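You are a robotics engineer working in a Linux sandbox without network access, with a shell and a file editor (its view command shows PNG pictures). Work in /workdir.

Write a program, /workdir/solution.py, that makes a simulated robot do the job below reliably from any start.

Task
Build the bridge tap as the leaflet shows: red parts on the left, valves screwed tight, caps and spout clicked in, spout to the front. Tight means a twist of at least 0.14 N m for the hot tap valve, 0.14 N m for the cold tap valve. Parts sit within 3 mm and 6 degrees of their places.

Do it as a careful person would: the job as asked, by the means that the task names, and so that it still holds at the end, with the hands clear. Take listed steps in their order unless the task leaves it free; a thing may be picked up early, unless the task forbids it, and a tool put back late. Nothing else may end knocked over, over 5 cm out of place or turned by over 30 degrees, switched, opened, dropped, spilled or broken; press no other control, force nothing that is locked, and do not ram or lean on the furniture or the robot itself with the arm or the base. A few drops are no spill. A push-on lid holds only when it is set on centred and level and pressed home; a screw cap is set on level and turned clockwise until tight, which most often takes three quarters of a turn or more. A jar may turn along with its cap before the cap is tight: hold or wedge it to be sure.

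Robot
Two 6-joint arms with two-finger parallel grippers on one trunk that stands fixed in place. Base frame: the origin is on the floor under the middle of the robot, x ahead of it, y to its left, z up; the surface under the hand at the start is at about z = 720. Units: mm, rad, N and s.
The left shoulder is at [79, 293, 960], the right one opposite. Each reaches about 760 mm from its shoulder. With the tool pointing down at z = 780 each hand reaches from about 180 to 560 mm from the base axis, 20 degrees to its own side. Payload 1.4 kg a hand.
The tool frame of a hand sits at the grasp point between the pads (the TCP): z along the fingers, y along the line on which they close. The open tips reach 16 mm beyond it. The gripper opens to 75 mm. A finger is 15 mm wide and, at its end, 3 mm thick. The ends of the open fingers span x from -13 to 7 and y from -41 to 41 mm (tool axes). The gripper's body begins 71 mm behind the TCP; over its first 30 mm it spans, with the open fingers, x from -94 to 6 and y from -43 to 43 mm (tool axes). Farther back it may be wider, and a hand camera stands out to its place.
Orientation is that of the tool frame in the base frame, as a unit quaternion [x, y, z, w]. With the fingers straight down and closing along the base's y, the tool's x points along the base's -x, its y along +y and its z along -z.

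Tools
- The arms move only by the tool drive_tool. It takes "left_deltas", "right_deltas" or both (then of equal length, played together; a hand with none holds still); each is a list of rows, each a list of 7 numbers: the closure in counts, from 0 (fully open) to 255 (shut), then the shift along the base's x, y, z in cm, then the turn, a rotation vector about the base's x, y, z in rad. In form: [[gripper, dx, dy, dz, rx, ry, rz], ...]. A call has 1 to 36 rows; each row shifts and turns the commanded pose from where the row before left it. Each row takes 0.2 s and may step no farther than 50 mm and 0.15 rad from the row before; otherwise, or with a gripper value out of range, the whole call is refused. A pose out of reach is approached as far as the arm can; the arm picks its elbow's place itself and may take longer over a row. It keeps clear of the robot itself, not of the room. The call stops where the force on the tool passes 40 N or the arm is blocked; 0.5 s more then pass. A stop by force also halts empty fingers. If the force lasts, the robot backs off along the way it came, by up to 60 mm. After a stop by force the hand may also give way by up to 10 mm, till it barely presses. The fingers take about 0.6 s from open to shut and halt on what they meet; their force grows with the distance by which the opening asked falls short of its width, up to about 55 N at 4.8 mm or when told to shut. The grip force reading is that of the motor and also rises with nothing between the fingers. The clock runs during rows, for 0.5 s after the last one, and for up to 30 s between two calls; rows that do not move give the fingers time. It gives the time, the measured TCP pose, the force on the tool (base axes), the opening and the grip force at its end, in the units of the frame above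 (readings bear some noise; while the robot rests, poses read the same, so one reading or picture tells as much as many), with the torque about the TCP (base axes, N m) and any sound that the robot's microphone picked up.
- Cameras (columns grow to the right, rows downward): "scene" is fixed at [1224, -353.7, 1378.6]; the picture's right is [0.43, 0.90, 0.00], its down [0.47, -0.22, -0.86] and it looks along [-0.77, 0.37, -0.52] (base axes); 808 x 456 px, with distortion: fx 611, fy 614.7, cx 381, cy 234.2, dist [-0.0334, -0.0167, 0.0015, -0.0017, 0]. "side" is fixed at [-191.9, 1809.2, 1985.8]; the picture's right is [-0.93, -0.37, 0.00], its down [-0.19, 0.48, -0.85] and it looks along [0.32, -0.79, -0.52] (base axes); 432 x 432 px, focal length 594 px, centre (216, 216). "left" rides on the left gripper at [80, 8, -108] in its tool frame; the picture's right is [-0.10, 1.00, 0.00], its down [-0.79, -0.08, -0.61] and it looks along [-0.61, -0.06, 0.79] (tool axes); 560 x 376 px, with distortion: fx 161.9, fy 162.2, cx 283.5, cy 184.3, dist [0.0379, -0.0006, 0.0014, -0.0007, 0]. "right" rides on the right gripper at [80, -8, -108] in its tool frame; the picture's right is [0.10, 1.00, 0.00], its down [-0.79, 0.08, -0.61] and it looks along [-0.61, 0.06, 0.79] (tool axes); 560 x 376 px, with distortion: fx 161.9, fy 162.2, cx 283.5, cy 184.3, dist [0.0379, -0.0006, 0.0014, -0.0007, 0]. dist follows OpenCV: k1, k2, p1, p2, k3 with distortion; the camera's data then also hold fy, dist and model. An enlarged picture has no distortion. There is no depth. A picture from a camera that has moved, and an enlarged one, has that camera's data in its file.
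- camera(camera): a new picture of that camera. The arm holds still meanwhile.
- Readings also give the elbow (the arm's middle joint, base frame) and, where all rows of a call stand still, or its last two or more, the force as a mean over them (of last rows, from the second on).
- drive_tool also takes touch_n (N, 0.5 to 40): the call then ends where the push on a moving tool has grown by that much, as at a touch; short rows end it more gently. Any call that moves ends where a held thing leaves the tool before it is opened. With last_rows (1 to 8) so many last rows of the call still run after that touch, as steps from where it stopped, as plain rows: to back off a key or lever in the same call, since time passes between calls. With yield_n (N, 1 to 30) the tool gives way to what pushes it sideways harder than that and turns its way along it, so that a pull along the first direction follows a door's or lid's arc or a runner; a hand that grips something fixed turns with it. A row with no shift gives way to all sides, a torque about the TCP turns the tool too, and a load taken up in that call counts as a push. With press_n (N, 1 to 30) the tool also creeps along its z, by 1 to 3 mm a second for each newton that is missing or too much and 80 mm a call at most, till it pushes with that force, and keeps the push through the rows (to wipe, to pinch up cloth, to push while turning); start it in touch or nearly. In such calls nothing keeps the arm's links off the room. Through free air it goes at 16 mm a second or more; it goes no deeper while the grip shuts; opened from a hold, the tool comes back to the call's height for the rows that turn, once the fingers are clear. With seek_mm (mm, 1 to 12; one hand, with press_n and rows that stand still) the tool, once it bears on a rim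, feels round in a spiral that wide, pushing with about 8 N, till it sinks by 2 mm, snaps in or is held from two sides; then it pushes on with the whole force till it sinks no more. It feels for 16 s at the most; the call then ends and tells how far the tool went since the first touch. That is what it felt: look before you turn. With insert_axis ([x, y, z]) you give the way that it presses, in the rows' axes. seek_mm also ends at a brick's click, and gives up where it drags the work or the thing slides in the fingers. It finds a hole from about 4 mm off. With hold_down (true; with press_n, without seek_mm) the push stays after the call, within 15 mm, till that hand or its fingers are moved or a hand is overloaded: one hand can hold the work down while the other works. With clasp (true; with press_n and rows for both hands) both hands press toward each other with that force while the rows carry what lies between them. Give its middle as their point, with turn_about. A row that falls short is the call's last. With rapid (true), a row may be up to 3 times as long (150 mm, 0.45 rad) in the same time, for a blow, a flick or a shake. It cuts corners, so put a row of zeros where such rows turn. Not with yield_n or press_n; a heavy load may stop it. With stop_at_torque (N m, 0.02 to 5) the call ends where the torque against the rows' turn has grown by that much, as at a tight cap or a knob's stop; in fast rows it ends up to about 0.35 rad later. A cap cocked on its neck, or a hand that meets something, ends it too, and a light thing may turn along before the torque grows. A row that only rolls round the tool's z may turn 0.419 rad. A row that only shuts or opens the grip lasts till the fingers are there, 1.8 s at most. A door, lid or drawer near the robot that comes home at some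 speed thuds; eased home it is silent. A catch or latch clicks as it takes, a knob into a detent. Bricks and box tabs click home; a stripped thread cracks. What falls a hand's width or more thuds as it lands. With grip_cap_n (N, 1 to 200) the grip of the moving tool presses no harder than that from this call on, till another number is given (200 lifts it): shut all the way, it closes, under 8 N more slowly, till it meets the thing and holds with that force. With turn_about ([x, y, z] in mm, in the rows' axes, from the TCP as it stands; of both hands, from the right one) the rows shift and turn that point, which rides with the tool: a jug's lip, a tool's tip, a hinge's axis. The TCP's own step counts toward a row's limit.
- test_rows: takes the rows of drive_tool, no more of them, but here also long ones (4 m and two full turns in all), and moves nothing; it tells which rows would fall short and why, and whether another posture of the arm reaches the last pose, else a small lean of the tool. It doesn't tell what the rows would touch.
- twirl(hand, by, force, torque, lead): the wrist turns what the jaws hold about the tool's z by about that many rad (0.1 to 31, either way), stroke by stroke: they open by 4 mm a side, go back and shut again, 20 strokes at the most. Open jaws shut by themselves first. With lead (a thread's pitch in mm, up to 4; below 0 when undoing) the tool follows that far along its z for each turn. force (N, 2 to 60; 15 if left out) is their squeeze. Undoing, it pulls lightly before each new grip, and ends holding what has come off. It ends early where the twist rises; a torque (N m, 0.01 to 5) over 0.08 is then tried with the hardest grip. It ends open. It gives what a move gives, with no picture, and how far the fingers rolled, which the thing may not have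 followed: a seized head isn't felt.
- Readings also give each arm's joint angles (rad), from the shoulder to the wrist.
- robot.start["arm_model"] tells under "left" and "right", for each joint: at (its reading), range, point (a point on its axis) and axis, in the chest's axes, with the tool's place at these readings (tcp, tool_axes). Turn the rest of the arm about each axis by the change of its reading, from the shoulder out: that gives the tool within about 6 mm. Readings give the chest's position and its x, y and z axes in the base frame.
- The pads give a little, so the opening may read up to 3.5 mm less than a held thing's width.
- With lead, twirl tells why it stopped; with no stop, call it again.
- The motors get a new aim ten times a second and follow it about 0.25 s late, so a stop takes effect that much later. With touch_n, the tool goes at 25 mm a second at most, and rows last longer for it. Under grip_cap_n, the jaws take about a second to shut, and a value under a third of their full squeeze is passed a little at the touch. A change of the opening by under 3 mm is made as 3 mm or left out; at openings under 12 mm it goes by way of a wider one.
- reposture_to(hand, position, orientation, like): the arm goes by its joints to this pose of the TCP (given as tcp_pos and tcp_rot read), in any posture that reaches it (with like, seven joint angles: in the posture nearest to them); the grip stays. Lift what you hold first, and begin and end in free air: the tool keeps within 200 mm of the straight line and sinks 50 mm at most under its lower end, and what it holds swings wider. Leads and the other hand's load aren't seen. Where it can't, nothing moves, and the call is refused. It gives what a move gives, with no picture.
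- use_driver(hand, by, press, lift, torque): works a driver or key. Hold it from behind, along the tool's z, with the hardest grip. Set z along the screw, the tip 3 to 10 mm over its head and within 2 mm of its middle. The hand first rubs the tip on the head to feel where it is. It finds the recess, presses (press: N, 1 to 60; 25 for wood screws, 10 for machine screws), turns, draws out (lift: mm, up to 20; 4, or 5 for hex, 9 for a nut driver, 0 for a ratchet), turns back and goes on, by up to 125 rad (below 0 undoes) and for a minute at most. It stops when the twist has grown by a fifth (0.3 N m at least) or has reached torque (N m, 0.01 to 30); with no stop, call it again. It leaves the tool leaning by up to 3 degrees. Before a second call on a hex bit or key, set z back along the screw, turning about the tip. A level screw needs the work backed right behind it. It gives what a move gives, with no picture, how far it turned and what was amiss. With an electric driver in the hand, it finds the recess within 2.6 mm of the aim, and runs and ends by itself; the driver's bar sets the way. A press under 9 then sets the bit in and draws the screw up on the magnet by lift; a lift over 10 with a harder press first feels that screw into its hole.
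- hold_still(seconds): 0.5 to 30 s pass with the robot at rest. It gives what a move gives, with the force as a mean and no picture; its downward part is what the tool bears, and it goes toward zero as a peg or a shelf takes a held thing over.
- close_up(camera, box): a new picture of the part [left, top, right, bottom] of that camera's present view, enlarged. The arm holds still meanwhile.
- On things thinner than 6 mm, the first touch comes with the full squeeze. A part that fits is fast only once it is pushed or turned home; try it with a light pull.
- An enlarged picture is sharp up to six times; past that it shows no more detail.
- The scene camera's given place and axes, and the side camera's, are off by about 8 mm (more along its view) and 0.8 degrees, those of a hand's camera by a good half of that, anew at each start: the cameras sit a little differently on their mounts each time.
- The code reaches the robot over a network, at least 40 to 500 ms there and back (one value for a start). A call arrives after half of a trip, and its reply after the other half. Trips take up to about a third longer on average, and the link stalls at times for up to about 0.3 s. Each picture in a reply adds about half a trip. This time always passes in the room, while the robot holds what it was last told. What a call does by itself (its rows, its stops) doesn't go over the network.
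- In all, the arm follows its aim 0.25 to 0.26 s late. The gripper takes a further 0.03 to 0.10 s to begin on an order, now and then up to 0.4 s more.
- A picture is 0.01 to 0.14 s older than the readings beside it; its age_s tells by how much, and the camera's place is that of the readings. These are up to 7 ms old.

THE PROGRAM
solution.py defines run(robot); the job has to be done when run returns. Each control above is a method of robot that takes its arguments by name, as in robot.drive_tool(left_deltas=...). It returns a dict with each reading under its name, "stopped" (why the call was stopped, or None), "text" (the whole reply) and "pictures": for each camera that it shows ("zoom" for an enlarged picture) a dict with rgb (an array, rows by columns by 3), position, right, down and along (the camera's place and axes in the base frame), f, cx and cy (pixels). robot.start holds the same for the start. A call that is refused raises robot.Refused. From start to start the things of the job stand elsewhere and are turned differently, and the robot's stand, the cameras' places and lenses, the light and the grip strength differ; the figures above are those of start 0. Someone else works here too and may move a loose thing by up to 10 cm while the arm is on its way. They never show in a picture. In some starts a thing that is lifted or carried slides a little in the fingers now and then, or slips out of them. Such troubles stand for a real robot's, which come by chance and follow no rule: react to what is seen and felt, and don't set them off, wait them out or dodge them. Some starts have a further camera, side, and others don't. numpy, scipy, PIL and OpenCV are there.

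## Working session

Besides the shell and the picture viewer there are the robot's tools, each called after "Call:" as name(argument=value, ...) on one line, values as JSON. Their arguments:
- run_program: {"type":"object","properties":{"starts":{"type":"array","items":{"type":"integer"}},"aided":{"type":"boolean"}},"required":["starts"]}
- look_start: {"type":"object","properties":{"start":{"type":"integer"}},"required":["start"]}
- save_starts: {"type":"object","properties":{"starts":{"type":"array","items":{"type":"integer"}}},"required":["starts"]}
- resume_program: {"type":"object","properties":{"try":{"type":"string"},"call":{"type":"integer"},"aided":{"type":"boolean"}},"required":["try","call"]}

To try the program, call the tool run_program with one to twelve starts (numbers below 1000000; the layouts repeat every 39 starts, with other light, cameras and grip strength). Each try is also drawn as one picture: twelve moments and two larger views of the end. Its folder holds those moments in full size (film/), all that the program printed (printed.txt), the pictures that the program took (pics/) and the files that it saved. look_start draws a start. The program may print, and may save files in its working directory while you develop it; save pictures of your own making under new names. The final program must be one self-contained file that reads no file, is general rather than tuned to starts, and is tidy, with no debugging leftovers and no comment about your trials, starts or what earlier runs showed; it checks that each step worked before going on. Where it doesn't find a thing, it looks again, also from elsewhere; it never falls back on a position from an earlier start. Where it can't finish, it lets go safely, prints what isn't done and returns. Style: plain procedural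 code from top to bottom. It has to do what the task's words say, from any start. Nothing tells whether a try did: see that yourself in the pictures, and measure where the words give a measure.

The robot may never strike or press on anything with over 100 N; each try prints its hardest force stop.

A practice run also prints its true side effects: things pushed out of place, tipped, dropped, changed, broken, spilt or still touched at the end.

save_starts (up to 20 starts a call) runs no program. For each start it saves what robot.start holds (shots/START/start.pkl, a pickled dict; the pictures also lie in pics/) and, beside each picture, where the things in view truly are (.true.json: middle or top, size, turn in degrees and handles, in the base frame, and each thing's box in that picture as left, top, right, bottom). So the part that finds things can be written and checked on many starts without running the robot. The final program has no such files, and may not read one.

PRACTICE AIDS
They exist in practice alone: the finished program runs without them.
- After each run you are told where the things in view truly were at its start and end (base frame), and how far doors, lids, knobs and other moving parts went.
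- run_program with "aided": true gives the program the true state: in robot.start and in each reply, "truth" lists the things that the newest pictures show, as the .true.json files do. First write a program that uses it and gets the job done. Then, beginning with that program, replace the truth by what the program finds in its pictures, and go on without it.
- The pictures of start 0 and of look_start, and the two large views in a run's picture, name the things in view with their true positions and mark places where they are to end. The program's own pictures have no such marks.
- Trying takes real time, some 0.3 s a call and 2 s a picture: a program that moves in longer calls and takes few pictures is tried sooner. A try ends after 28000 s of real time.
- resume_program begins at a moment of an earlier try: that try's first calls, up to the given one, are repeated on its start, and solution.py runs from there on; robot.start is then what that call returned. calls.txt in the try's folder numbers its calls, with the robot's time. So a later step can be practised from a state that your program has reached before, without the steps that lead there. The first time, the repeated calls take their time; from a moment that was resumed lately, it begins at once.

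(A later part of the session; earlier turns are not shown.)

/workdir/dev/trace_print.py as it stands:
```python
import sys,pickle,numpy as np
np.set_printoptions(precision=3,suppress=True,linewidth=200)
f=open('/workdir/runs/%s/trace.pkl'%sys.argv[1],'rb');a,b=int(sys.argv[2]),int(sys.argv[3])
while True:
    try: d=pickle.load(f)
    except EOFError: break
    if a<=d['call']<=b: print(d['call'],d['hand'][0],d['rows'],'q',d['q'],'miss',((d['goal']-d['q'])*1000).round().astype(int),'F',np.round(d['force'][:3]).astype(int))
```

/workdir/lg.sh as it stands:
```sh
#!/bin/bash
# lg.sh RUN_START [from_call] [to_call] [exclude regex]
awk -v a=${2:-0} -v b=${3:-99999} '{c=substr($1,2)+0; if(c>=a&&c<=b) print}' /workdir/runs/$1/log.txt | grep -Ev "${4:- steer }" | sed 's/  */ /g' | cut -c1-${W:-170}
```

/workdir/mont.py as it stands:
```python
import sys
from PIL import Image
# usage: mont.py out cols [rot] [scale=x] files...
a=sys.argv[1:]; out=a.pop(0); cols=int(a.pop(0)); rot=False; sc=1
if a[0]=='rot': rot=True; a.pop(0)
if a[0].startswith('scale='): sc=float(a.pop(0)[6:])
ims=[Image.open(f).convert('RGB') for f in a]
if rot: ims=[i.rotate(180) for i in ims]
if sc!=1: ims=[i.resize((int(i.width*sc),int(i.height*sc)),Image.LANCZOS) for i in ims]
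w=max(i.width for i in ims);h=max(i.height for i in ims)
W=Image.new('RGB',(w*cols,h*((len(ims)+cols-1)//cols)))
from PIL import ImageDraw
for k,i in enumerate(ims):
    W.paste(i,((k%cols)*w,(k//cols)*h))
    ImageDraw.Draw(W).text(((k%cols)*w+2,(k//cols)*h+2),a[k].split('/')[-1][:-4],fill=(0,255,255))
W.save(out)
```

Call:
run_program(starts=[27,31,32,36,10,13,18,6,2,37], aided=true)

```text
start 27: the program ran to its end; ended at 614 s after 245 calls; force stops 0; side effects: none; picture: runs/034_start27/film.png
truly, at the start (base frame, mm): deck flange middle [438.0, -152.0, 744.0], turned -11.0 degrees; deck flange middle [334.0, 244.0, 726.0], turned 92.0 degrees; bridge body middle [285.0, -124.0, 738.0], turned 77.0 degrees; valve shroud middle [479.0, -325.0, 750.0], turned -7.0 degrees; cross handle middle [352.0, -350.0, 734.0], turned -171.0 degrees; valve shroud middle [541.0, -361.0, 750.0], turned 6.0 degrees; cross handle middle [437.0, -469.0, 746.0], turned -147.0 degrees; spout bush middle [461.0, 0.0, 755.0], turned 111.0 degrees; hot tap valve middle [655.0, -285.0, 774.0], turned -90.0 degrees; hot index cap middle [420.0, -285.0, 744.0], turned -90.0 degrees; cold tap valve middle [655.0, -350.0, 774.0], turned -90.0 degrees; cold index cap middle [420.0, -345.0, 744.0], turned -90.0 degrees; swan neck spout middle [611.0, 187.0, 760.0], turned 111.0 degrees; oak tap deck middle [560.0, -90.0, 770.0], turned -90.0 degrees; tap kit board middle [540.0, -90.0, 740.0], turned -90.0 degrees
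truly, at the end (base frame, mm): deck flange middle [560.0, -181.0, 774.0], turned 111.0 degrees; deck flange middle [559.0, 0.0, 774.0], turned 64.0 degrees; bridge body middle [274.0, -120.0, 738.0], turned 77.0 degrees; valve shroud middle [479.0, -325.0, 750.0], turned -7.0 degrees; cross handle middle [352.0, -350.0, 734.0], turned -171.0 degrees; valve shroud middle [541.0, -361.0, 750.0], turned 7.0 degrees; cross handle middle [437.0, -469.0, 746.0], turned -146.0 degrees; spout bush middle [461.0, 0.0, 755.0], turned 111.0 degrees; hot tap valve middle [655.0, -285.0, 774.0], turned -90.0 degrees; hot index cap middle [420.0, -285.0, 744.0], turned -90.0 degrees; cold tap valve middle [655.0, -350.0, 774.0], turned -90.0 degrees; cold index cap middle [420.0, -345.0, 744.0], turned -90.0 degrees; swan neck spout middle [611.0, 187.0, 760.0], turned 111.0 degrees
Not done: the body is not seated, the hot valve is not seated, the cold valve is not seated, the hot shroud is not seated, the cold shroud is not seated, the hot handle is not seated, the cold handle is not seated, the hot cap is not seated, the cold cap is not seated, the bush is not seated, the spout is not seated.

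start 31: the program ran to its end; ended at 1821 s after 785 calls; force stops 0; side effects: none; picture: runs/034_start31/film.png
truly, at the start (base frame, mm): deck flange middle [335.0, 187.0, 726.0], turned -127.0 degrees; deck flange middle [354.0, 296.0, 736.0], turned -164.0 degrees; bridge body middle [293.0, 46.0, 738.0], turned -116.0 degrees; valve shroud middle [492.0, -221.0, 750.0], turned 31.0 degrees; cross handle middle [341.0, -189.0, 728.0], turned -119.0 degrees; valve shroud middle [540.0, -306.0, 750.0], turned 149.0 degrees; cross handle middle [483.0, -393.0, 746.0], turned 159.0 degrees; spout bush middle [461.0, 58.0, 755.0], turned -87.0 degrees; hot tap valve middle [655.0, -235.0, 774.0], turned -90.0 degrees; hot index cap middle [437.0, -232.0, 744.0], turned 95.0 degrees; cold tap valve middle [655.0, -300.0, 774.0], turned -90.0 degrees; cold index cap middle [446.0, -305.0, 744.0], turned -2.0 degrees; swan neck spout middle [611.0, 237.0, 760.0], turned 111.0 degrees; oak tap deck middle [560.0, -40.0, 770.0], turned -90.0 degrees; tap kit board middle [540.0, -40.0, 740.0], turned -90.0 degrees
truly, at the end (base frame, mm): deck flange middle [559.0, -130.0, 774.0], turned -158.0 degrees; deck flange middle [560.0, 50.0, 774.0], turned 120.0 degrees; bridge body middle [560.0, -40.0, 819.0], turned -90.0 degrees; valve shroud middle [560.0, 49.0, 862.0], turned 106.0 degrees; cross handle middle [560.0, 50.0, 882.0], turned -90.0 degrees; valve shroud middle [559.0, -130.0, 862.0], turned -137.0 degrees; cross handle middle [559.0, -130.0, 882.0], turned 180.0 degrees; spout bush middle [560.0, -40.0, 849.0], turned -103.0 degrees; hot tap valve middle [560.0, 50.0, 864.0], turned -60.0 degrees; hot index cap middle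 [560.0, 50.0, 897.0], turned 109.0 degrees; cold tap valve middle [560.0, -130.0, 864.0], turned -73.0 degrees; cold index cap middle [560.0, -130.0, 897.0], turned 12.0 degrees; swan neck spout middle [501.0, -39.0, 950.0], turned -91.0 degrees
The tap is built.

start 32: the program ran to its end; ended at 666 s after 248 calls; force stops 0; side effects: none; picture: runs/034_start32/film.png
truly, at the start (base frame, mm): deck flange middle [487.0, 18.0, 744.0], turned 74.0 degrees; deck flange middle [499.0, 452.0, 744.0], turned -146.0 degrees; bridge body middle [306.0, 149.0, 738.0], turned -69.0 degrees; valve shroud middle [531.0, -192.0, 750.0], turned -171.0 degrees; cross handle middle [387.0, -5.0, 728.0], turned -168.0 degrees; valve shroud middle [631.0, -127.0, 750.0], turned -113.0 degrees; cross handle middle [521.0, -275.0, 746.0], turned 71.0 degrees; spout bush middle [507.0, 113.0, 755.0], turned -121.0 degrees; hot tap valve middle [705.0, -135.0, 774.0], turned -90.0 degrees; hot index cap middle [475.0, -154.0, 744.0], turned 167.0 degrees; cold tap valve middle [705.0, -200.0, 774.0], turned -90.0 degrees; cold index cap middle [470.0, -195.0, 744.0], turned -90.0 degrees; swan neck spout middle [661.0, 337.0, 760.0], turned 111.0 degrees
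truly, at the end (base frame, mm): deck flange middle [609.0, 150.0, 774.0], turned 89.0 degrees; deck flange middle [609.0, -30.0, 774.0], turned -161.0 degrees; bridge body middle [294.0, 144.0, 738.0], turned -69.0 degrees; valve shroud middle [531.0, -192.0, 750.0], turned -171.0 degrees; cross handle middle [387.0, -5.0, 728.0], turned -168.0 degrees; valve shroud middle [631.0, -127.0, 750.0], turned -113.0 degrees; cross handle middle [521.0, -275.0, 746.0], turned 71.0 degrees; spout bush middle [507.0, 113.0, 755.0], turned -121.0 degrees; hot tap valve middle [705.0, -135.0, 774.0], turned -90.0 degrees; hot index cap middle [475.0, -154.0, 744.0], turned 167.0 degrees; cold tap valve middle [705.0, -200.0, 774.0], turned -90.0 degrees; cold index cap middle [470.0, -195.0, 744.0], turned -90.0 degrees; swan neck spout middle [661.0, 337.0, 760.0], turned 112.0 degrees
Not done: the body is not seated, the hot valve is not seated, the cold valve is not seated, the hot shroud is not seated, the cold shroud is not seated, the hot handle is not seated, the cold handle is not seated, the hot cap is not seated, the cold cap is not seated, the bush is not seated, the spout is not seated.

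start 36: the program ran to its end; ended at 611 s after 261 calls; force stops 0; side effects: none; picture: runs/034_start36/film.png
truly, at the start (base frame, mm): deck flange middle [327.0, 292.0, 726.0], turned 46.0 degrees; deck flange middle [421.0, 355.0, 744.0], turned -177.0 degrees; bridge body middle [295.0, 84.0, 738.0], turned -87.0 degrees; valve shroud middle [575.0, -185.0, 750.0], turned -90.0 degrees; cross handle middle [342.0, -231.0, 728.0], turned -85.0 degrees; valve shroud middle [515.0, -214.0, 750.0], turned -128.0 degrees; cross handle middle [458.0, -336.0, 746.0], turned 176.0 degrees; spout bush middle [405.0, 281.0, 755.0], turned 23.0 degrees; hot tap valve middle [655.0, -185.0, 774.0], turned -90.0 degrees; hot index cap middle [420.0, -185.0, 744.0], turned -90.0 degrees; cold tap valve middle [655.0, -250.0, 774.0], turned -90.0 degrees; cold index cap middle [420.0, -245.0, 744.0], turned -90.0 degrees; swan neck spout middle [611.0, 287.0, 760.0], turned 111.0 degrees; oak tap deck middle [560.0, 10.0, 770.0], turned -90.0 degrees; tap kit board middle [540.0, 10.0, 740.0], turned -90.0 degrees
truly, at the end (base frame, mm): deck flange middle [559.0, 100.0, 774.0], turned 62.0 degrees; deck flange middle [559.0, -81.0, 774.0], turned 122.0 degrees; bridge body middle [282.0, 83.0, 738.0], turned -87.0 degrees; valve shroud middle [575.0, -185.0, 750.0], turned -90.0 degrees; cross handle middle [342.0, -231.0, 728.0], turned -85.0 degrees; valve shroud middle [515.0, -214.0, 750.0], turned -128.0 degrees; cross handle middle [458.0, -336.0, 746.0], turned 176.0 degrees; spout bush middle [405.0, 281.0, 755.0], turned 23.0 degrees; hot tap valve middle [655.0, -185.0, 774.0], turned -90.0 degrees; hot index cap middle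 [420.0, -185.0, 744.0], turned -90.0 degrees; cold tap valve middle [655.0, -250.0, 774.0], turned -90.0 degrees; cold index cap middle [420.0, -245.0, 744.0], turned -90.0 degrees; swan neck spout middle [611.0, 287.0, 760.0], turned 112.0 degrees
Not done: the body is not seated, the hot valve is not seated, the cold valve is not seated, the hot shroud is not seated, the cold shroud is not seated, the hot handle is not seated, the cold handle is not seated, the hot cap is not seated, the cold cap is not seated, the bush is not seated, the spout is not seated.

start 10: the program ran to its end; ended at 1785 s after 754 calls; force stops 0; side effects: none; picture: runs/034_start10/film.png
truly, at the start (base frame, mm): deck flange middle [435.0, 252.0, 744.0], turned 100.0 degrees; deck flange middle [353.0, 364.0, 735.0], turned -134.0 degrees; bridge body middle [350.0, 75.0, 769.0], turned 180.0 degrees; valve shroud middle [611.0, -162.0, 750.0], turned 2.0 degrees; cross handle middle [393.0, -82.0, 746.0], turned 81.0 degrees; valve shroud middle [321.0, -258.0, 732.0], turned -128.0 degrees; cross handle middle [458.0, -315.0, 746.0], turned -110.0 degrees; spout bush middle [362.0, 213.0, 737.0], turned -47.0 degrees; hot tap valve middle [655.0, -185.0, 774.0], turned -90.0 degrees; hot index cap middle [420.0, -185.0, 744.0], turned -90.0 degrees; cold tap valve middle [655.0, -250.0, 774.0], turned -90.0 degrees; cold index cap middle [432.0, -229.0, 744.0], turned 42.0 degrees; swan neck spout middle [611.0, 287.0, 760.0], turned 111.0 degrees; oak tap deck middle [560.0, 10.0, 770.0], turned -90.0 degrees; tap kit board middle [540.0, 10.0, 740.0], turned -90.0 degrees
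truly, at the end (base frame, mm): deck flange middle [560.0, 100.0, 774.0], turned 99.0 degrees; deck flange middle [560.0, -81.0, 774.0], turned 102.0 degrees; bridge body middle [560.0, 10.0, 819.0], turned -90.0 degrees; valve shroud middle [560.0, -80.0, 862.0], turned 5.0 degrees; cross handle middle [561.0, 100.0, 882.0], turned 90.0 degrees; valve shroud middle [560.0, 101.0, 862.0], turned -99.0 degrees; cross handle middle [560.0, -80.0, 882.0], turned -90.0 degrees; spout bush middle [560.0, 10.0, 850.0], turned -79.0 degrees; hot tap valve middle [561.0, 100.0, 864.0], turned -59.0 degrees; hot index cap middle [561.0, 100.0, 897.0], turned -61.0 degrees; cold tap valve middle [560.0, -80.0, 864.0], turned -44.0 degrees; cold index cap middle [560.0, -80.0, 897.0], turned 58.0 degrees; swan neck spout middle [501.0, 11.0, 950.0], turned -90.0 degrees
The tap is built.

start 13: the program ran to its end; ended at 1790 s after 938 calls; force stops 0; side effects: none; picture: runs/034_start13/film.png
truly, at the start (base frame, mm): deck flange middle [485.0, 212.0, 744.0], turned 149.0 degrees; deck flange middle [401.0, 423.0, 735.0], turned 86.0 degrees; bridge body middle [386.0, 84.0, 759.0], turned 92.0 degrees; valve shroud middle [490.0, -46.0, 750.0], turned -33.0 degrees; cross handle middle [374.0, -162.0, 728.0], turned -77.0 degrees; valve shroud middle [633.0, -192.0, 750.0], turned 14.0 degrees; cross handle middle [461.0, -301.0, 746.0], turned -33.0 degrees; spout bush middle [384.0, 240.0, 737.0], turned 137.0 degrees; hot tap valve middle [705.0, -135.0, 774.0], turned -90.0 degrees; hot index cap middle [470.0, -135.0, 744.0], turned -90.0 degrees; cold tap valve middle [705.0, -200.0, 774.0], turned -90.0 degrees; cold index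 cap middle [453.0, -178.0, 744.0], turned 92.0 degrees; swan neck spout middle [661.0, 337.0, 760.0], turned 111.0 degrees; oak tap deck middle [610.0, 60.0, 770.0], turned -90.0 degrees; tap kit board middle [590.0, 60.0, 740.0], turned -90.0 degrees
truly, at the end (base frame, mm): deck flange middle [611.0, -30.0, 774.0], turned 136.0 degrees; deck flange middle [611.0, 150.0, 774.0], turned 40.0 degrees; bridge body middle [608.0, 60.0, 820.0], turned -90.0 degrees; valve shroud middle [603.0, 150.0, 863.0], turned -78.0 degrees; cross handle middle [601.0, 150.0, 883.0], turned -91.0 degrees; valve shroud middle [603.0, -30.0, 863.0], turned 46.0 degrees; cross handle middle [601.0, -30.0, 883.0], turned 0.0 degrees; spout bush middle [605.0, 60.0, 851.0], turned 122.0 degrees; hot tap valve middle [603.0, 150.0, 865.0], turned -62.0 degrees; hot index cap middle [600.0, 150.0, 898.0], turned -38.0 degrees; cold tap valve middle [603.0, -30.0, 865.0], turned -73.0 degrees; cold index cap middle [600.0, -30.0, 898.0], turned 109.0 degrees; swan neck spout middle [536.0, 60.0, 945.0], turned -90.0 degrees
The tap is built.

start 18: the program ran to its end; ended at 2043 s after 1010 calls; force stops 0; side effects: none; picture: runs/034_start18/film.png
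truly, at the start (base frame, mm): deck flange middle [422.0, 184.0, 726.0], turned -54.0 degrees; deck flange middle [516.0, 338.0, 744.0], turned 19.0 degrees; bridge body middle [446.0, -8.0, 769.0], turned -113.0 degrees; valve shroud middle [513.0, -165.0, 750.0], turned -167.0 degrees; cross handle middle [453.0, -251.0, 735.0], turned 23.0 degrees; valve shroud middle [572.0, -306.0, 750.0], turned -17.0 degrees; cross handle middle [510.0, -389.0, 746.0], turned 110.0 degrees; spout bush middle [496.0, 186.0, 755.0], turned -122.0 degrees; hot tap valve middle [755.0, -235.0, 774.0], turned -90.0 degrees; hot index cap middle [520.0, -235.0, 744.0], turned -90.0 degrees; cold tap valve middle [755.0, -300.0, 774.0], turned -90.0 degrees; cold index cap middle [520.0, -295.0, 744.0], turned -90.0 degrees; swan neck spout middle [711.0, 237.0, 760.0], turned 110.0 degrees; tap kit board middle [640.0, -40.0, 740.0], turned -90.0 degrees; oak tap deck middle [660.0, -40.0, 770.0], turned -90.0 degrees
truly, at the end (base frame, mm): deck flange middle [661.0, -130.0, 774.0], turned -113.0 degrees; deck flange middle [662.0, 50.0, 774.0], turned -26.0 degrees; bridge body middle [662.0, -40.0, 819.0], turned -90.0 degrees; valve shroud middle [662.0, 50.0, 862.0], turned -134.0 degrees; cross handle middle [662.0, 50.0, 882.0], turned 90.0 degrees; valve shroud middle [662.0, -130.0, 862.0], turned -106.0 degrees; cross handle middle [662.0, -130.0, 882.0], turned 180.0 degrees; spout bush middle [662.0, -40.0, 850.0], turned -152.0 degrees; hot tap valve middle [662.0, 50.0, 864.0], turned -59.0 degrees; hot index cap middle [662.0, 50.0, 897.0], turned -42.0 degrees; cold tap valve middle [662.0, -130.0, 864.0], turned -75.0 degrees; cold index cap middle [662.0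, -130.0, 897.0], turned -76.0 degrees; swan neck spout middle [603.0, -39.0, 950.0], turned -91.0 degrees
The tap is built.

start 6: the program ran to its end; ended at 1632 s after 779 calls; force stops 0; side effects: none; picture: runs/034_start6/film.png
truly, at the start (base frame, mm): deck flange middle [400.0, 137.0, 735.0], turned 41.0 degrees; deck flange middle [451.0, 402.0, 744.0], turned -77.0 degrees; bridge body middle [374.0, -28.0, 769.0], turned -18.0 degrees; valve shroud middle [386.0, -238.0, 732.0], turned 90.0 degrees; cross handle middle [645.0, -192.0, 746.0], turned 86.0 degrees; valve shroud middle [377.0, -140.0, 732.0], turned 97.0 degrees; cross handle middle [545.0, -290.0, 746.0], turned -90.0 degrees; spout bush middle [436.0, 267.0, 755.0], turned -154.0 degrees; hot tap valve middle [705.0, -185.0, 774.0], turned -90.0 degrees; hot index cap middle [477.0, -165.0, 744.0], turned 151.0 degrees; cold tap valve middle [705.0, -250.0, 774.0], turned -90.0 degrees; cold index cap middle [470.0, -245.0, 744.0], turned -90.0 degrees; swan neck spout middle [661.0, 287.0, 760.0], turned 111.0 degrees; tap kit board middle [590.0, 10.0, 740.0], turned -90.0 degrees; oak tap deck middle [610.0, 10.0, 770.0], turned -90.0 degrees
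truly, at the end (base frame, mm): deck flange middle [611.0, 100.0, 774.0], turned 57.0 degrees; deck flange middle [610.0, -81.0, 774.0], turned -151.0 degrees; bridge body middle [611.0, 9.0, 819.0], turned -90.0 degrees; valve shroud middle [611.0, -81.0, 862.0], turned 91.0 degrees; cross handle middle [612.0, 99.0, 882.0], turned 90.0 degrees; valve shroud middle [612.0, 99.0, 862.0], turned 129.0 degrees; cross handle middle [612.0, -81.0, 882.0], turned -90.0 degrees; spout bush middle [611.0, 9.0, 850.0], turned -173.0 degrees; hot tap valve middle [611.0, 99.0, 864.0], turned -90.0 degrees; hot index cap middle [611.0, 99.0, 897.0], turned 179.0 degrees; cold tap valve middle [611.0, -81.0, 864.0], turned -75.0 degrees; cold index cap middle [611.0, -81.0, 897.0], turned -90.0 degrees; swan neck spout middle [545.0, -62.0, 790.0], turned -7.0 degrees
Not done: the spout is not square.

start 2: the program ran to its end; ended at 1549 s after 764 calls; force stops 0; side effects: none; picture: runs/034_start2/film.png
truly, at the start (base frame, mm): deck flange middle [443.0, 227.0, 744.0], turned 139.0 degrees; deck flange middle [392.0, 444.0, 744.0], turned 150.0 degrees; bridge body middle [337.0, 229.0, 759.0], turned 80.0 degrees; valve shroud middle [351.0, -22.0, 732.0], turned -137.0 degrees; cross handle middle [541.0, -88.0, 746.0], turned 21.0 degrees; valve shroud middle [349.0, 41.0, 732.0], turned 159.0 degrees; cross handle middle [454.0, -260.0, 746.0], turned 133.0 degrees; spout bush middle [339.0, 378.0, 737.0], turned 87.0 degrees; hot tap valve middle [655.0, -85.0, 774.0], turned -90.0 degrees; hot index cap middle [420.0, -85.0, 744.0], turned -90.0 degrees; cold tap valve middle [655.0, -150.0, 774.0], turned -90.0 degrees; cold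 index cap middle [435.0, -159.0, 744.0], turned -4.0 degrees; swan neck spout middle [611.0, 387.0, 760.0], turned 111.0 degrees; oak tap deck middle [560.0, 110.0, 770.0], turned -90.0 degrees; tap kit board middle [540.0, 110.0, 740.0], turned -90.0 degrees
truly, at the end (base frame, mm): deck flange middle [560.0, 20.0, 774.0], turned 105.0 degrees; deck flange middle [561.0, 200.0, 774.0], turned 138.0 degrees; bridge body middle [560.0, 109.0, 819.0], turned -90.0 degrees; valve shroud middle [560.0, 20.0, 862.0], turned -149.0 degrees; cross handle middle [561.0, 199.0, 882.0], turned 0.0 degrees; valve shroud middle [560.0, 199.0, 862.0], turned 173.0 degrees; cross handle middle [560.0, 19.0, 882.0], turned -179.0 degrees; spout bush middle [560.0, 109.0, 850.0], turned 29.0 degrees; hot tap valve middle [561.0, 199.0, 864.0], turned -76.0 degrees; hot index cap middle [561.0, 199.0, 897.0], turned -44.0 degrees; cold tap valve middle [560.0, 19.0, 864.0], turned -73.0 degrees; cold index cap middle [560.0, 19.0, 897.0], turned 12.0 degrees; swan neck spout middle [501.0, 110.0, 950.0], turned -91.0 degrees
The tap is built.

start 37: the program ran to its end; ended at 3685 s after 1971 calls; force stops 2, the hardest at 40 N; side effects: none; picture: runs/034_start37/film.png
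truly, at the start (base frame, mm): deck flange middle [440.0, 120.0, 744.0], turned 175.0 degrees; deck flange middle [452.0, 236.0, 744.0], turned 11.0 degrees; bridge body middle [388.0, -21.0, 769.0], turned 139.0 degrees; valve shroud middle [394.0, -226.0, 732.0], turned -32.0 degrees; cross handle middle [631.0, -352.0, 746.0], turned -38.0 degrees; valve shroud middle [405.0, -335.0, 740.0], turned -18.0 degrees; cross handle middle [514.0, -450.0, 746.0], turned -145.0 degrees; spout bush middle [505.0, 146.0, 755.0], turned 148.0 degrees; hot tap valve middle [705.0, -285.0, 774.0], turned -90.0 degrees; hot index cap middle [470.0, -285.0, 744.0], turned -90.0 degrees; cold tap valve middle [705.0, -350.0, 774.0], turned -90.0 degrees; cold index cap middle [486.0, -326.0, 744.0], turned 11.0 degrees; swan neck spout middle [661.0, 187.0, 760.0], turned 110.0 degrees; oak tap deck middle [610.0, -90.0, 770.0], turned -90.0 degrees; tap kit board middle [590.0, -90.0, 740.0], turned -90.0 degrees
truly, at the end (base frame, mm): deck flange middle [610.0, 0.0, 774.0], turned 174.0 degrees; deck flange middle [611.0, -181.0, 774.0], turned -32.0 degrees; bridge body middle [338.0, -146.0, 750.0], turned -71.0 degrees; valve shroud middle [349.0, -47.0, 747.0], turned -49.0 degrees; cross handle middle [367.0, -40.0, 751.0], turned 4.0 degrees; valve shroud middle [408.0, -216.0, 764.0], turned -76.0 degrees; cross handle middle [427.0, -209.0, 769.0], turned -70.0 degrees; spout bush middle [376.0, -132.0, 757.0], turned 118.0 degrees; hot tap valve middle [351.0, -46.0, 748.0], turned -66.0 degrees; hot index cap middle [382.0, -35.0, 753.0], turned -66.0 degrees; cold tap valve middle [410.0, -215.0, 765.0], turned -67.0 degrees; cold index cap middle [441.0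, -204.0, 770.0], turned 88.0 degrees; swan neck spout middle [661.0, 187.0, 760.0], turned 110.0 degrees
Not done: the hot handle is not square, the cold handle is not square, the bush is not seated, the spout is not seated.
```

```bash
cd /workdir; W=150 ./lg.sh 034_start27 0 9999 "paint|spot|scan|overlook" | grep -A32 -m1 "MARK body"; for s in 31 32 36; do grep -h "gripped body" runs/034_start$s/log.txt | cut -d' ' -f5,6 | tr '\n' ';'; echo; done
```

```text
[123 308] MARK body cpu 85
[123 308] PLAN body -17.45 right [ 242.33 -414.5 734.59] 201 [1, 777] -1.17 -inf 0 0
[123 308] travel right [ 266.97 -116.32 792.69] rows 18 spare 1.71
[125 314] #86 body 0.49 [-0.01 1.53 0.01]
[126 317] steer 0 [ 0.47 0.32 -0.03 0.01 0.01 0.1 ]
[127 317] #87 body 0.52 [-0.41 -1.14 0.04]
[129 321] steer 1 [ 0.46 -0.22 -0.24 0.14 -0.12 0.03]
[130 323] gripped body 55.40 52
[132 327] MARK body cpu 86
[132 327] PLAN body -22.31 right [ 242.33 -414.5 734.59] 201 [1, 785] -3.74 -inf 0 0
[132 327] travel right [ 265.57 -120.3 791.56] rows 8 spare 2.00
[134 331] #88 body 0.47 [-0.71 0.85 0.56]
[135 334] steer 0 [ 0.14 0.1 0.22 -0.03 0.03 0.09]
[136 334] #89 body 0.50 [ 0.13 -0.2 -0.6 ]
[137 337] steer 0 [ 0.33 0.17 -0.43 -0.02 0.05 0. ]
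[138 338] gripped body 55.40 52
[140 342] MARK body cpu 88
[140 342] PLAN body -23.07 left [449.91 293.26 752.59] 201 [0, 782] -2.44 -inf 0 0
[140 342] travel right [ 270. -470. 985.11] rows 22 spare 1.48
[141 350] travel left [ 266.97 -111.87 792.07] rows 30 spare 2.00
[143 357] #90 body 0.53 [-4.1 -0.4 -2.55]
[144 360] steer 0 [-0.02 -0.35 -0.13 -0.12 0.04 -0.01]
[145 360] #91 body 0.55 [ 1.08 0.96 -0.41]
[149 367] steer 3 [-0.33 -0.15 -0.94 0.1 -0.21 0.03]
[150 369] gripped body 55.60 52
[152 373] MARK body cpu 90
[152 373] PLAN body -24.54 right [ 242.33 -414.5 734.59] 201 [1, 771] -6.67 -inf 0 0
[152 373] travel left [270. 470. 985.11] rows 30 spare 1.58
[153 381] travel right [ 263.67 -111.46 789.1 ] rows 27 spare 2.00
[155 388] #92 body 0.49 [ 0.28 -0.32 3.1 ]
[156 391] steer 0 [-0.18 -0.8 -0.2 -0.26 0.11 -0.01]
[157 391] #93 body 0.44 [-0.3 -0.3 -4.81]
[163 402] steer 5 [-1.12 -0.46 -4.25 -0.01 0.31 0.08]
55.70 52;56.00 52;55.40 52;55.70 52;55.40 52;55.70 52;32.60 35;33.90 35;32.60 35;
55.90 52;55.90 52;55.60 52;55.90 52;55.60 52;55.40 52;55.60 52;55.90 52;55.60 52;55.70 52;55.60 52;55.60 52;
55.60 52;55.40 52;69.40 52;55.90 52;55.90 52;55.60 52;55.90 52;55.90 52;55.60 52;55.60 52;55.40 52;55.90 52;
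```

```bash
cd /workdir; W=140 ./lg.sh 034_start13 0 9999 "paint|spot|scan|overlook|steer|travel" | grep -A62 -m1 "MARK spout"
```

```text
[868 1647] MARK spout cpu 156
[868 1647] PLAN spout -23.33 left None 254 [0, 141] -11.50 -11.83 0 0
[870 1655] #287 spout 0.56 [-3.55 -0.36 5.23]
[874 1659] #288 spout 0.55 [-0.5 0.77 -0.16]
[881 1670] gripped spout 19.30 19.40
[885 1682] #289 seat 0.43 [ 1.6 -1.1 2.9] held 0.43 [77. 0.4 6.6] at [-3.8 2.5 37.1]
[885 1682] line up 0 off [-5.78 3.14] 13.58 tilt [-1.62 -1.66 1.03]
[888 1686] #290 seat 0.45 [0.2 0.8 0.4] held 0.48 [77.1 0.4 6.5] at [ 0.4 -1.1 28.8]
[888 1686] line up 1 off [-0.43 -0.83] 5.28 tilt [ 0.05 -0.15 0.99]
[892 1691] #291 seat 0.43 [-0.8 -1.1 -0.5] held 0.47 [77.1 0.4 6.5] at [ 2. 1.2 31.3]
[892 1691] line up 2 off [0.84 1.56] 7.78 tilt [0.46 0.12 0.77]
[896 1695] #292 seat 0.44 [ 0.1 -0.3 0.5] held 0.47 [77. 0.4 6.6] at [ 1.9 0.9 31.1]
[896 1695] line up 3 off [0.73 1.25] 7.56 tilt [0.35 0.05 0.81]
[900 1700] #293 seat 0.45 [-0. 0.3 -0.3] held 0.48 [77. 0.4 6.7] at [ 1.5 0.5 30.8]
[900 1700] line up 4 off [0.35 0.83] 7.30 tilt [ 0.36 -0.12 0.88]
[904 1705] #294 seat 0.44 [ 0.2 0.5 -0. ] held 0.48 [77. 0.4 6.7] at [ 1.7 0.4 31.3]
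[904 1705] line up 5 off [0.56 0.79] 7.75 tilt [0.25 0.09 0.9 ]
[906 1706] #295 seat 0.43 [ 0. 0.2 -0. ] held 0.48 [77. 0.3 6.8] at [ 0.9 -0.8 31.8]
[906 1706] line up 6 off [-0.37 -0.41] 8.27 tilt [ 0.57 -0.03 1.22]
[906 1706] MARK lined spout cpu 161
[908 1708] #296 seat 0.42 [-0.9 0.2 -1.3] held 0.49 [76.5 0.2 8.2] at [ 0.4 -1.5 18.8]
[911 1713] #297 seat 0.44 [0. 0.3 0. ] held 0.59 [83.1 0.7 28.4] at [ 15.5 -14.5 -3.9]
[911 1713] press 1.00 10 0.00
[913 1716] #298 seat 0.42 [-0.1 0.1 1.4] held 0.55 [83.2 0.5 28.6] at [ 15.1 -14.3 -4. ]
[913 1716] press 1.00 16 0.00
[915 1721] #299 seat 0.42 [-0.3 -0.2 -0. ] held 0.55 [83.4 0.3 28.2] at [ 15.1 -14.4 -3.9]
[915 1721] press 1.00 22 0.00
[916 1726] REPLY ['heard: snap'] []
[917 1726] #300 seat 0.44 [-1. -1.5 0.1] held 0.58 [83.3 0.7 28.6] at [ 15.5 -14.5 -5.3]
[921 1731] #301 seated 0.37 0.57 off [-0. 0.2 2.1] h 0.1 yaw -8.1
[921 1731] MARK end cpu 164
[923 1738] #302 seated 0.32 0.27 off [-1.6 -2.4 -0.2] h 0.6 yaw -8.3
[925 1742] #303 hot handle 0.31 [-6.4 -3.85 -1.39]
[928 1752] #304 seated 0.27 0.32 off [-6. -0. 2.2] h -0.3 yaw 91.4
[931 1763] #305 seated 0.24 0.14 off [-1.6 -1. -0.1] h -7.1 yaw 7.3
[933 1766] #306 seated 0.37 0.36 off [-7.7 -1.5 3. ] h 0.3 yaw -0.8
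[937 1781] #307 seated 0.23 0.41 off [-0.7 -0.9 1.9] h -1.9 yaw -2.6
```

```bash
cd /workdir/runs/034_start13/v; python3 /workdir/mont.py /tmp/m.png 3 295.jpg 296.jpg 297.jpg 300.jpg 301.jpg 305.jpg; cd /workdir; python3 dev/trace_print.py 034_start13 905 920
```

```text
905 l 1 q [-0.243  0.695  0.329 -2.662 -0.585  0.035] miss [-1 -1  0  2  3 -3] F [ 0  1 -2]
909 l 8 q [-0.254  0.756  0.346 -2.718 -0.557  0.01 ] miss [ 0  1  2  8  6 -3] F [ 1 -1 -3]
920 l 8 q [-0.197  0.622  0.573 -2.821 -0.607  0.017] miss [ 1  7 -7  2 -2  0] F [-1  2  0]
```

View /tmp/m.png

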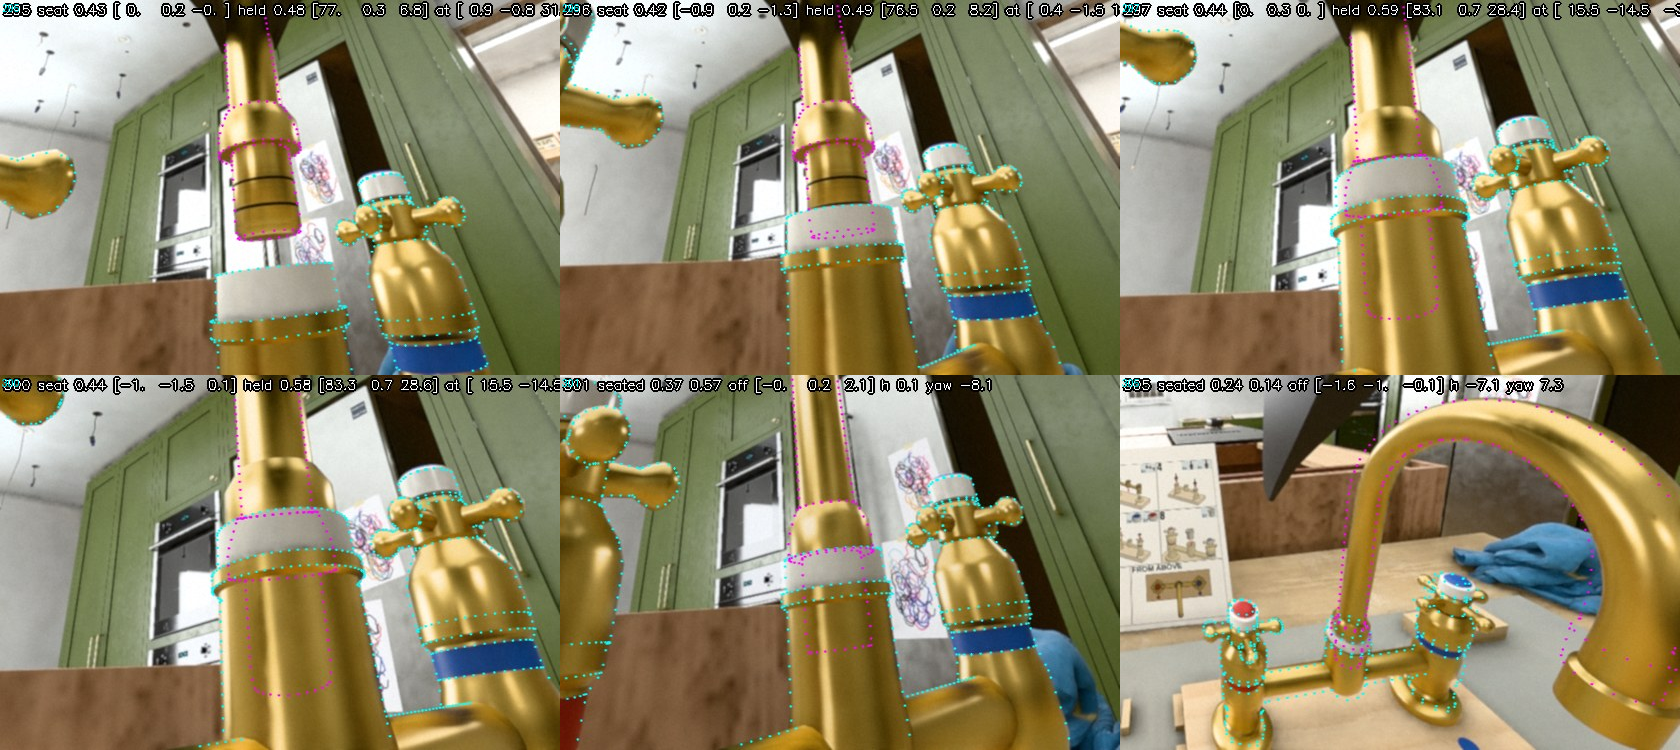

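```bash
cd /workdir; W=140 ./lg.sh 034_start6 0 9999 "paint|spot|scan|overlook|steer|line up" | grep -A42 -m1 "MARK spout"
```

```text
[656 1352] MARK spout cpu 123
[656 1352] PLAN spout -30.98 left [307.82 396.5 729.33] 252 [0, 930] -4.25 -inf 0 0
[656 1352] travel left [651. 206.91 805.18] rows 12 spare -7.39
[658 1359] #226 spout 0.66 [-3.14 -1.19 4.72]
[660 1361] #227 spout 0.61 [-0.22 0.94 0.37]
[663 1366] gripped spout 22.00 19.40
[664 1370] travel left [352.86 187.53 786.47] rows 44 spare -1.58
[667 1381] #228 hold 0.62 [-48.9 200.5 47.4]
[669 1385] put down, over by -2.12
[673 1390] #229 spout 0.60 [ 2.18 -0.59 -1.33]
[673 1390] MARK spout cpu 127
[673 1390] PLAN spout -12.35 left None 252 [0, 91] -4.01 -8.34 0 0
[673 1390] travel left [328.28 326.76 788.51] rows 27 spare 1.84
[676 1401] #230 spout 0.58 [-1.85 0.75 -1.51]
[678 1403] #231 spout 0.58 [-0.45 -0.37 0.74]
[685 1414] gripped spout 19.20 19.40
[686 1417] travel left [605.13 33.9 958.66] rows 34 spare 2.00
[689 1426] #232 seat 0.35 [0.9 3.4 1.8] held 0.43 [65.5 -1.9 50.8] at [ 4.1 -26.2 37.5]
[693 1433] #233 seat 0.33 [-0.9 -1.2 0.6] held 0.39 [65.5 -1.9 51.3] at [ 3. -6.4 26.4]
[697 1439] #234 seat 0.33 [0.7 0.8 0.2] held 0.39 [65.5 -1.9 51.6] at [-0.5 0.2 27.3]
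[701 1444] #235 seat 0.35 [ 0.4 0.2 -0. ] held 0.40 [65.7 -2. 51.2] at [ 4.2 -0.7 32.3]
[705 1450] #236 seat 0.34 [-0.6 -0.3 0. ] held 0.40 [65.6 -1.9 51.6] at [ 1.9 -0.5 31. ]
[707 1452] #237 seat 0.35 [ 0.1 -0.3 -0.1] held 0.40 [65.7 -2. 51.6] at [ 0.1 0. 28.3]
[707 1452] MARK lined spout cpu 133
[709 1454] #238 seat 0.30 [-0.2 -1.7 -1.9] held 0.43 [75. 0.4 31.5] at [-7. 24.7 13.3]
[712 1462] #239 seat 0.22 [-1.5 0.5 -0.5] held 0.35 [65.2 2.1 40.7] at [4.5 1.6 8.7]
[712 1462] press 9.00 10 1.20
[714 1468] #240 seat 0.29 [ 0.5 -1.8 0.4] held 0.35 [73.9 -0.9 25.8] at [-2.5 18.1 3.4]
[714 1468] press 1.95 16 0.00
[716 1473] #241 seat 0.29 [0.1 0. 0.4] held 0.33 [74. -0.9 25.5] at [-2.4 18.5 3.4]
[716 1473] press 1.94 22 0.00
[718 1477] #242 seat 0.30 [-0.1 0.4 -0. ] held 0.32 [74.1 -0.8 25.3] at [-2.3 18.4 3.3]
[718 1477] press 1.94 28 0.00
[719 1481] REPLY ['stopped in row 12 (left hand): the arm was blocked; the commanded pose is now the measured one'] [[-4.9, 0.6, 1.3], [-0.0
[721 1482] #243 seat 0.31 [ 0. 0.8 -0.4] held 0.36 [74.4 -0. 26.2] at [-2.4 20.7 2. ]
[721 1482] press 1.00 34 0.00
[722 1486] REPLY ['stopped in row 12 (left hand): the arm was blocked; the commanded pose is now the measured one'] [[-7.1, 3.0, 2.7], [0.01
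[724 1487] #244 seat 0.30 [ 0.1 -0.9 -0.1] held 0.37 [75.1 0.8 26.6] at [-4.5 25.9 -0.1]
[724 1487] press 1.00 40 0.00
[725 1490] REPLY ['stopped in row 12 (left hand): the arm was blocked; the commanded pose is now the measured one'] [[-6.3, 3.2, 2.1], [-0.0
[727 1491] #245 seat 0.29 [-0.2 0.2 0.2] held 0.33 [73.9 -0. 31.1] at [-6.2 25.3 -1. ]
[727 1491] press 1.00 46 0.00
[728 1495] REPLY ['stopped in row 11 (left hand): the arm was blocked; the commanded pose is now the measured one'] [[4.8, -1.0, 10.7], [0.5
```

```bash
cd /workdir; W=140 ./lg.sh 034_start37 0 9999 "paint|spot|scan|overlook|steer|line up" | grep -A60 -m1 "MARK bush"
```

```text
[756 1474] MARK bush cpu 144
[756 1474] PLAN bush -0.28 right None 0 [1, 11] -0.10 -0.18 0 0
[756 1474] travel right [481.57 135.59 831.64] rows 15 spare 4.00
[758 1480] #255 bush 0.64 [2.14 2.71 2.43]
[760 1482] #256 bush 0.68 [-1.29 1.23 -0.51]
[767 1493] gripped bush 30.50 32.00
[768 1495] travel right [ 580.61 -100.42 919.39] rows 25 spare 2.00
[770 1502] #257 seat 0.44 [1.2 2.9 0.2] held 0.52 [19.9 -1.1 37.2] at [ 3.5 -4.2 48.1]
[777 1511] #258 seat 0.49 [ 0.9 -2.8 -0.2] held 0.48 [20.3 -1. 36.7] at [ 1. 4.2 35.8]
[780 1515] #259 seat 0.52 [0.3 0.3 0.1] held 0.52 [20.6 -1. 36.4] at [ 0.4 -0.4 32.4]
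[784 1520] #260 seat 0.53 [-0. -0.3 -0.3] held 0.51 [20.5 -1. 36.4] at [ 0.6 0.3 32.7]
[784 1520] MARK lined bush cpu 147
[786 1521] #261 seat 0.54 [-0.7 0.2 -2.5] held 0.53 [19.6 -1.1 37.4] at [ 0.3 0.2 22.9]
[786 1521] press 3 3 1
[788 1527] #262 seat 0.55 [0.6 0.5 2.1] held 0.52 [19.8 -1. 37.3] at [ 0.3 0.3 21.2]
[791 1531] #263 seat 0.56 [-0.4 0.3 -2.7] held 0.56 [19.8 -1. 37.3] at [ 0.6 0.3 21. ]
[791 1531] press 9.00 10 1.20
[793 1537] #264 seat 0.55 [ 0.5 -0.1 2. ] held 0.58 [19.9 -0.9 37.2] at [ 0.6 0.4 18.5]
[793 1537] press 9.00 16 1.20
[795 1544] #265 seat 0.55 [ 0.1 -0.8 0.3] held 0.55 [19.8 -0.9 37.2] at [ 0.4 0.3 15.9]
[795 1544] press 9.00 22 0.00
[797 1549] #266 seat 0.55 [-1.2 1. 0.3] held 0.55 [20. -0.9 36.9] at [0.4 0.2 8. ]
[797 1549] press 9.00 28 0.00
[798 1552] REPLY ['stopped in row 12 (right hand): the arm was blocked (hand on something outside); the commanded pose is now the measured o
[800 1553] #267 seat 0.49 [-0. 0.8 -0.5] held 0.59 [20.7 -1. 36.1] at [-0.1 -0.1 3.1]
[800 1553] press 4.03 34 0.00
[801 1556] REPLY ['stopped in row 12 (right hand): the arm was blocked (hand on something outside); the commanded pose is now the measured o
[803 1557] #268 seat 0.46 [-0.9 0.3 0.1] held 0.59 [20.7 -0.9 36. ] at [0.2 0.1 2.9]
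[803 1557] press 3.99 40 0.00
[804 1560] REPLY ['stopped in row 12 (right hand): the arm was blocked (hand on something outside); the commanded pose is now the measured o
[806 1561] #269 seat 0.48 [-0.1 -0.7 0.3] held 0.60 [20.8 -0.9 36. ] at [0.2 0.1 2.9]
[806 1561] press 3.98 46 0.00
[807 1564] REPLY ['stopped in row 11 (right hand): the arm was blocked (hand on something outside); the commanded pose is now the measured o
[809 1565] #270 seat 0.51 [-0.2 0.1 -0.1] held 0.61 [20.9 -0.8 35.9] at [0.1 0.1 2.9]
[809 1565] press 3.96 46 0.00
[810 1568] REPLY ['stopped in row 11 (right hand): the arm was blocked (hand on something outside); the commanded pose is now the measured o
[812 1568] #271 seat 0.53 [ 0.4 0.2 -0.2] held 0.62 [21. -0.8 35.9] at [-0.1 0. 2.9]
[814 1572] #272 seat 0.39 [-4.3 0.6 10.6] held 0.46 [20.6 -0.6 36.3] at [-0.2 -0. 2.8]
[819 1580] #273 seat 0.26 [-1.4 -0.5 4.1] held 0.46 [19.7 -0.3 37.1] at [-4.7 -2.2 7.9]
[824 1588] #274 seat 0.19 [ 4.6 3. -3. ] held 0.41 [19.4 -0.2 37.3] at [-24.6 -9. 3.1]
[829 1597] #275 seat 0.22 [-1.5 1.1 -1.7] held 0.44 [19.1 -0.2 37.5] at [-20.9 -6.7 -4.1]
[834 1607] #276 seat 0.15 [ 0.4 -3.1 6.1] held 0.41 [19.2 -0.2 37.4] at [-37. -8. 6.3]
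[839 1616] #277 seat 0.17 [-4.6 -2.4 -2.8] held 0.42 [19. -0.1 37.6] at [-45.6 -17.3 -23.4]
[844 1626] #278 seat 0.15 [ 1.3 -5. -4.1] held 0.43 [19.2 -0.2 37.4] at [-55.3 -17.8 -21.7]
[849 1636] #279 seat 0.24 [13. 1.1 -6.9] held 0.45 [19.2 -0.3 37.5] at [-70.9 -23.1 -18.3]
[854 1645] #280 seat 0.43 [ -1.4 -28.4 5.1] held 0.45 [19.1 -0.2 37.5] at [-61.9 4.3 -23.2]
[858 1652] #281 seat 0.23 [-0. -0.7 -1. ] held 0.43 [19.2 -0.3 37.4] at [-47.7 -7. -20.7]
[863 1662] #282 seat 0.29 [-0.2 -4.7 6.1] held 0.43 [19.7 -0.5 37. ] at [-52.5 -9.9 -26.7]
[867 1668] #283 seat 0.26 [ 4.8 -12.6 -8.6] held 0.43 [19.4 -0.5 37.4] at [-47.6 -10.7 -27.1]
[872 1679] #284 seat 0.36 [ 0.1 -3.3 4.6] held 0.46 [19.4 -0.4 37.4] at [-55.3 -13.2 -34. ]
[876 1685] #285 seat 0.31 [-0.9 -4.7 -2.9] held 0.44 [19.4 -0.4 37.5] at [-57.7 -11.4 -30.4]
[877 1690] REPLY ['stopped in row 15 (right hand): the force on the tool passed its limit at 40 N (the readings are from after the stop); th
[882 1697] #286 seat 0.32 [ 6.8 -1.4 2.9] held 0.45 [19.2 -0.3 37.7] at [-66. -14.1 -36.5]
[886 1704] #287 seat 0.16 [ 6.1 -11.1 8.6] held 0.48 [19.4 -0.3 37.4] at [-36.3 -8.2 -24.1]
[890 1710] #288 seat 0.16 [ 5.5 4.4 -2. ] held 0.47 [19.2 -0.4 37.6] at [-46.1 -13.3 -25.7]
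[894 1717] #289 seat 0.10 [-1.8 4.5 -0.1] held 0.43 [19.4 -0.3 37.3] at [-20.3 -11.1 6.2]
[898 1726] MARK lined bush cpu 161
[898 1726] travel right [366.26 7.94 810.93] rows 31 spare 0.31
[900 1734] #290 hold 0.52 [23.6 0.3 33.2]
[905 1745] put down, over by 38.13
[906 1748] REPLY ['stopped in row 12 (right hand): the arm was blocked; the commanded pose is now the measured one'] [[0.2, -0.3, 0.5], [-0.
```

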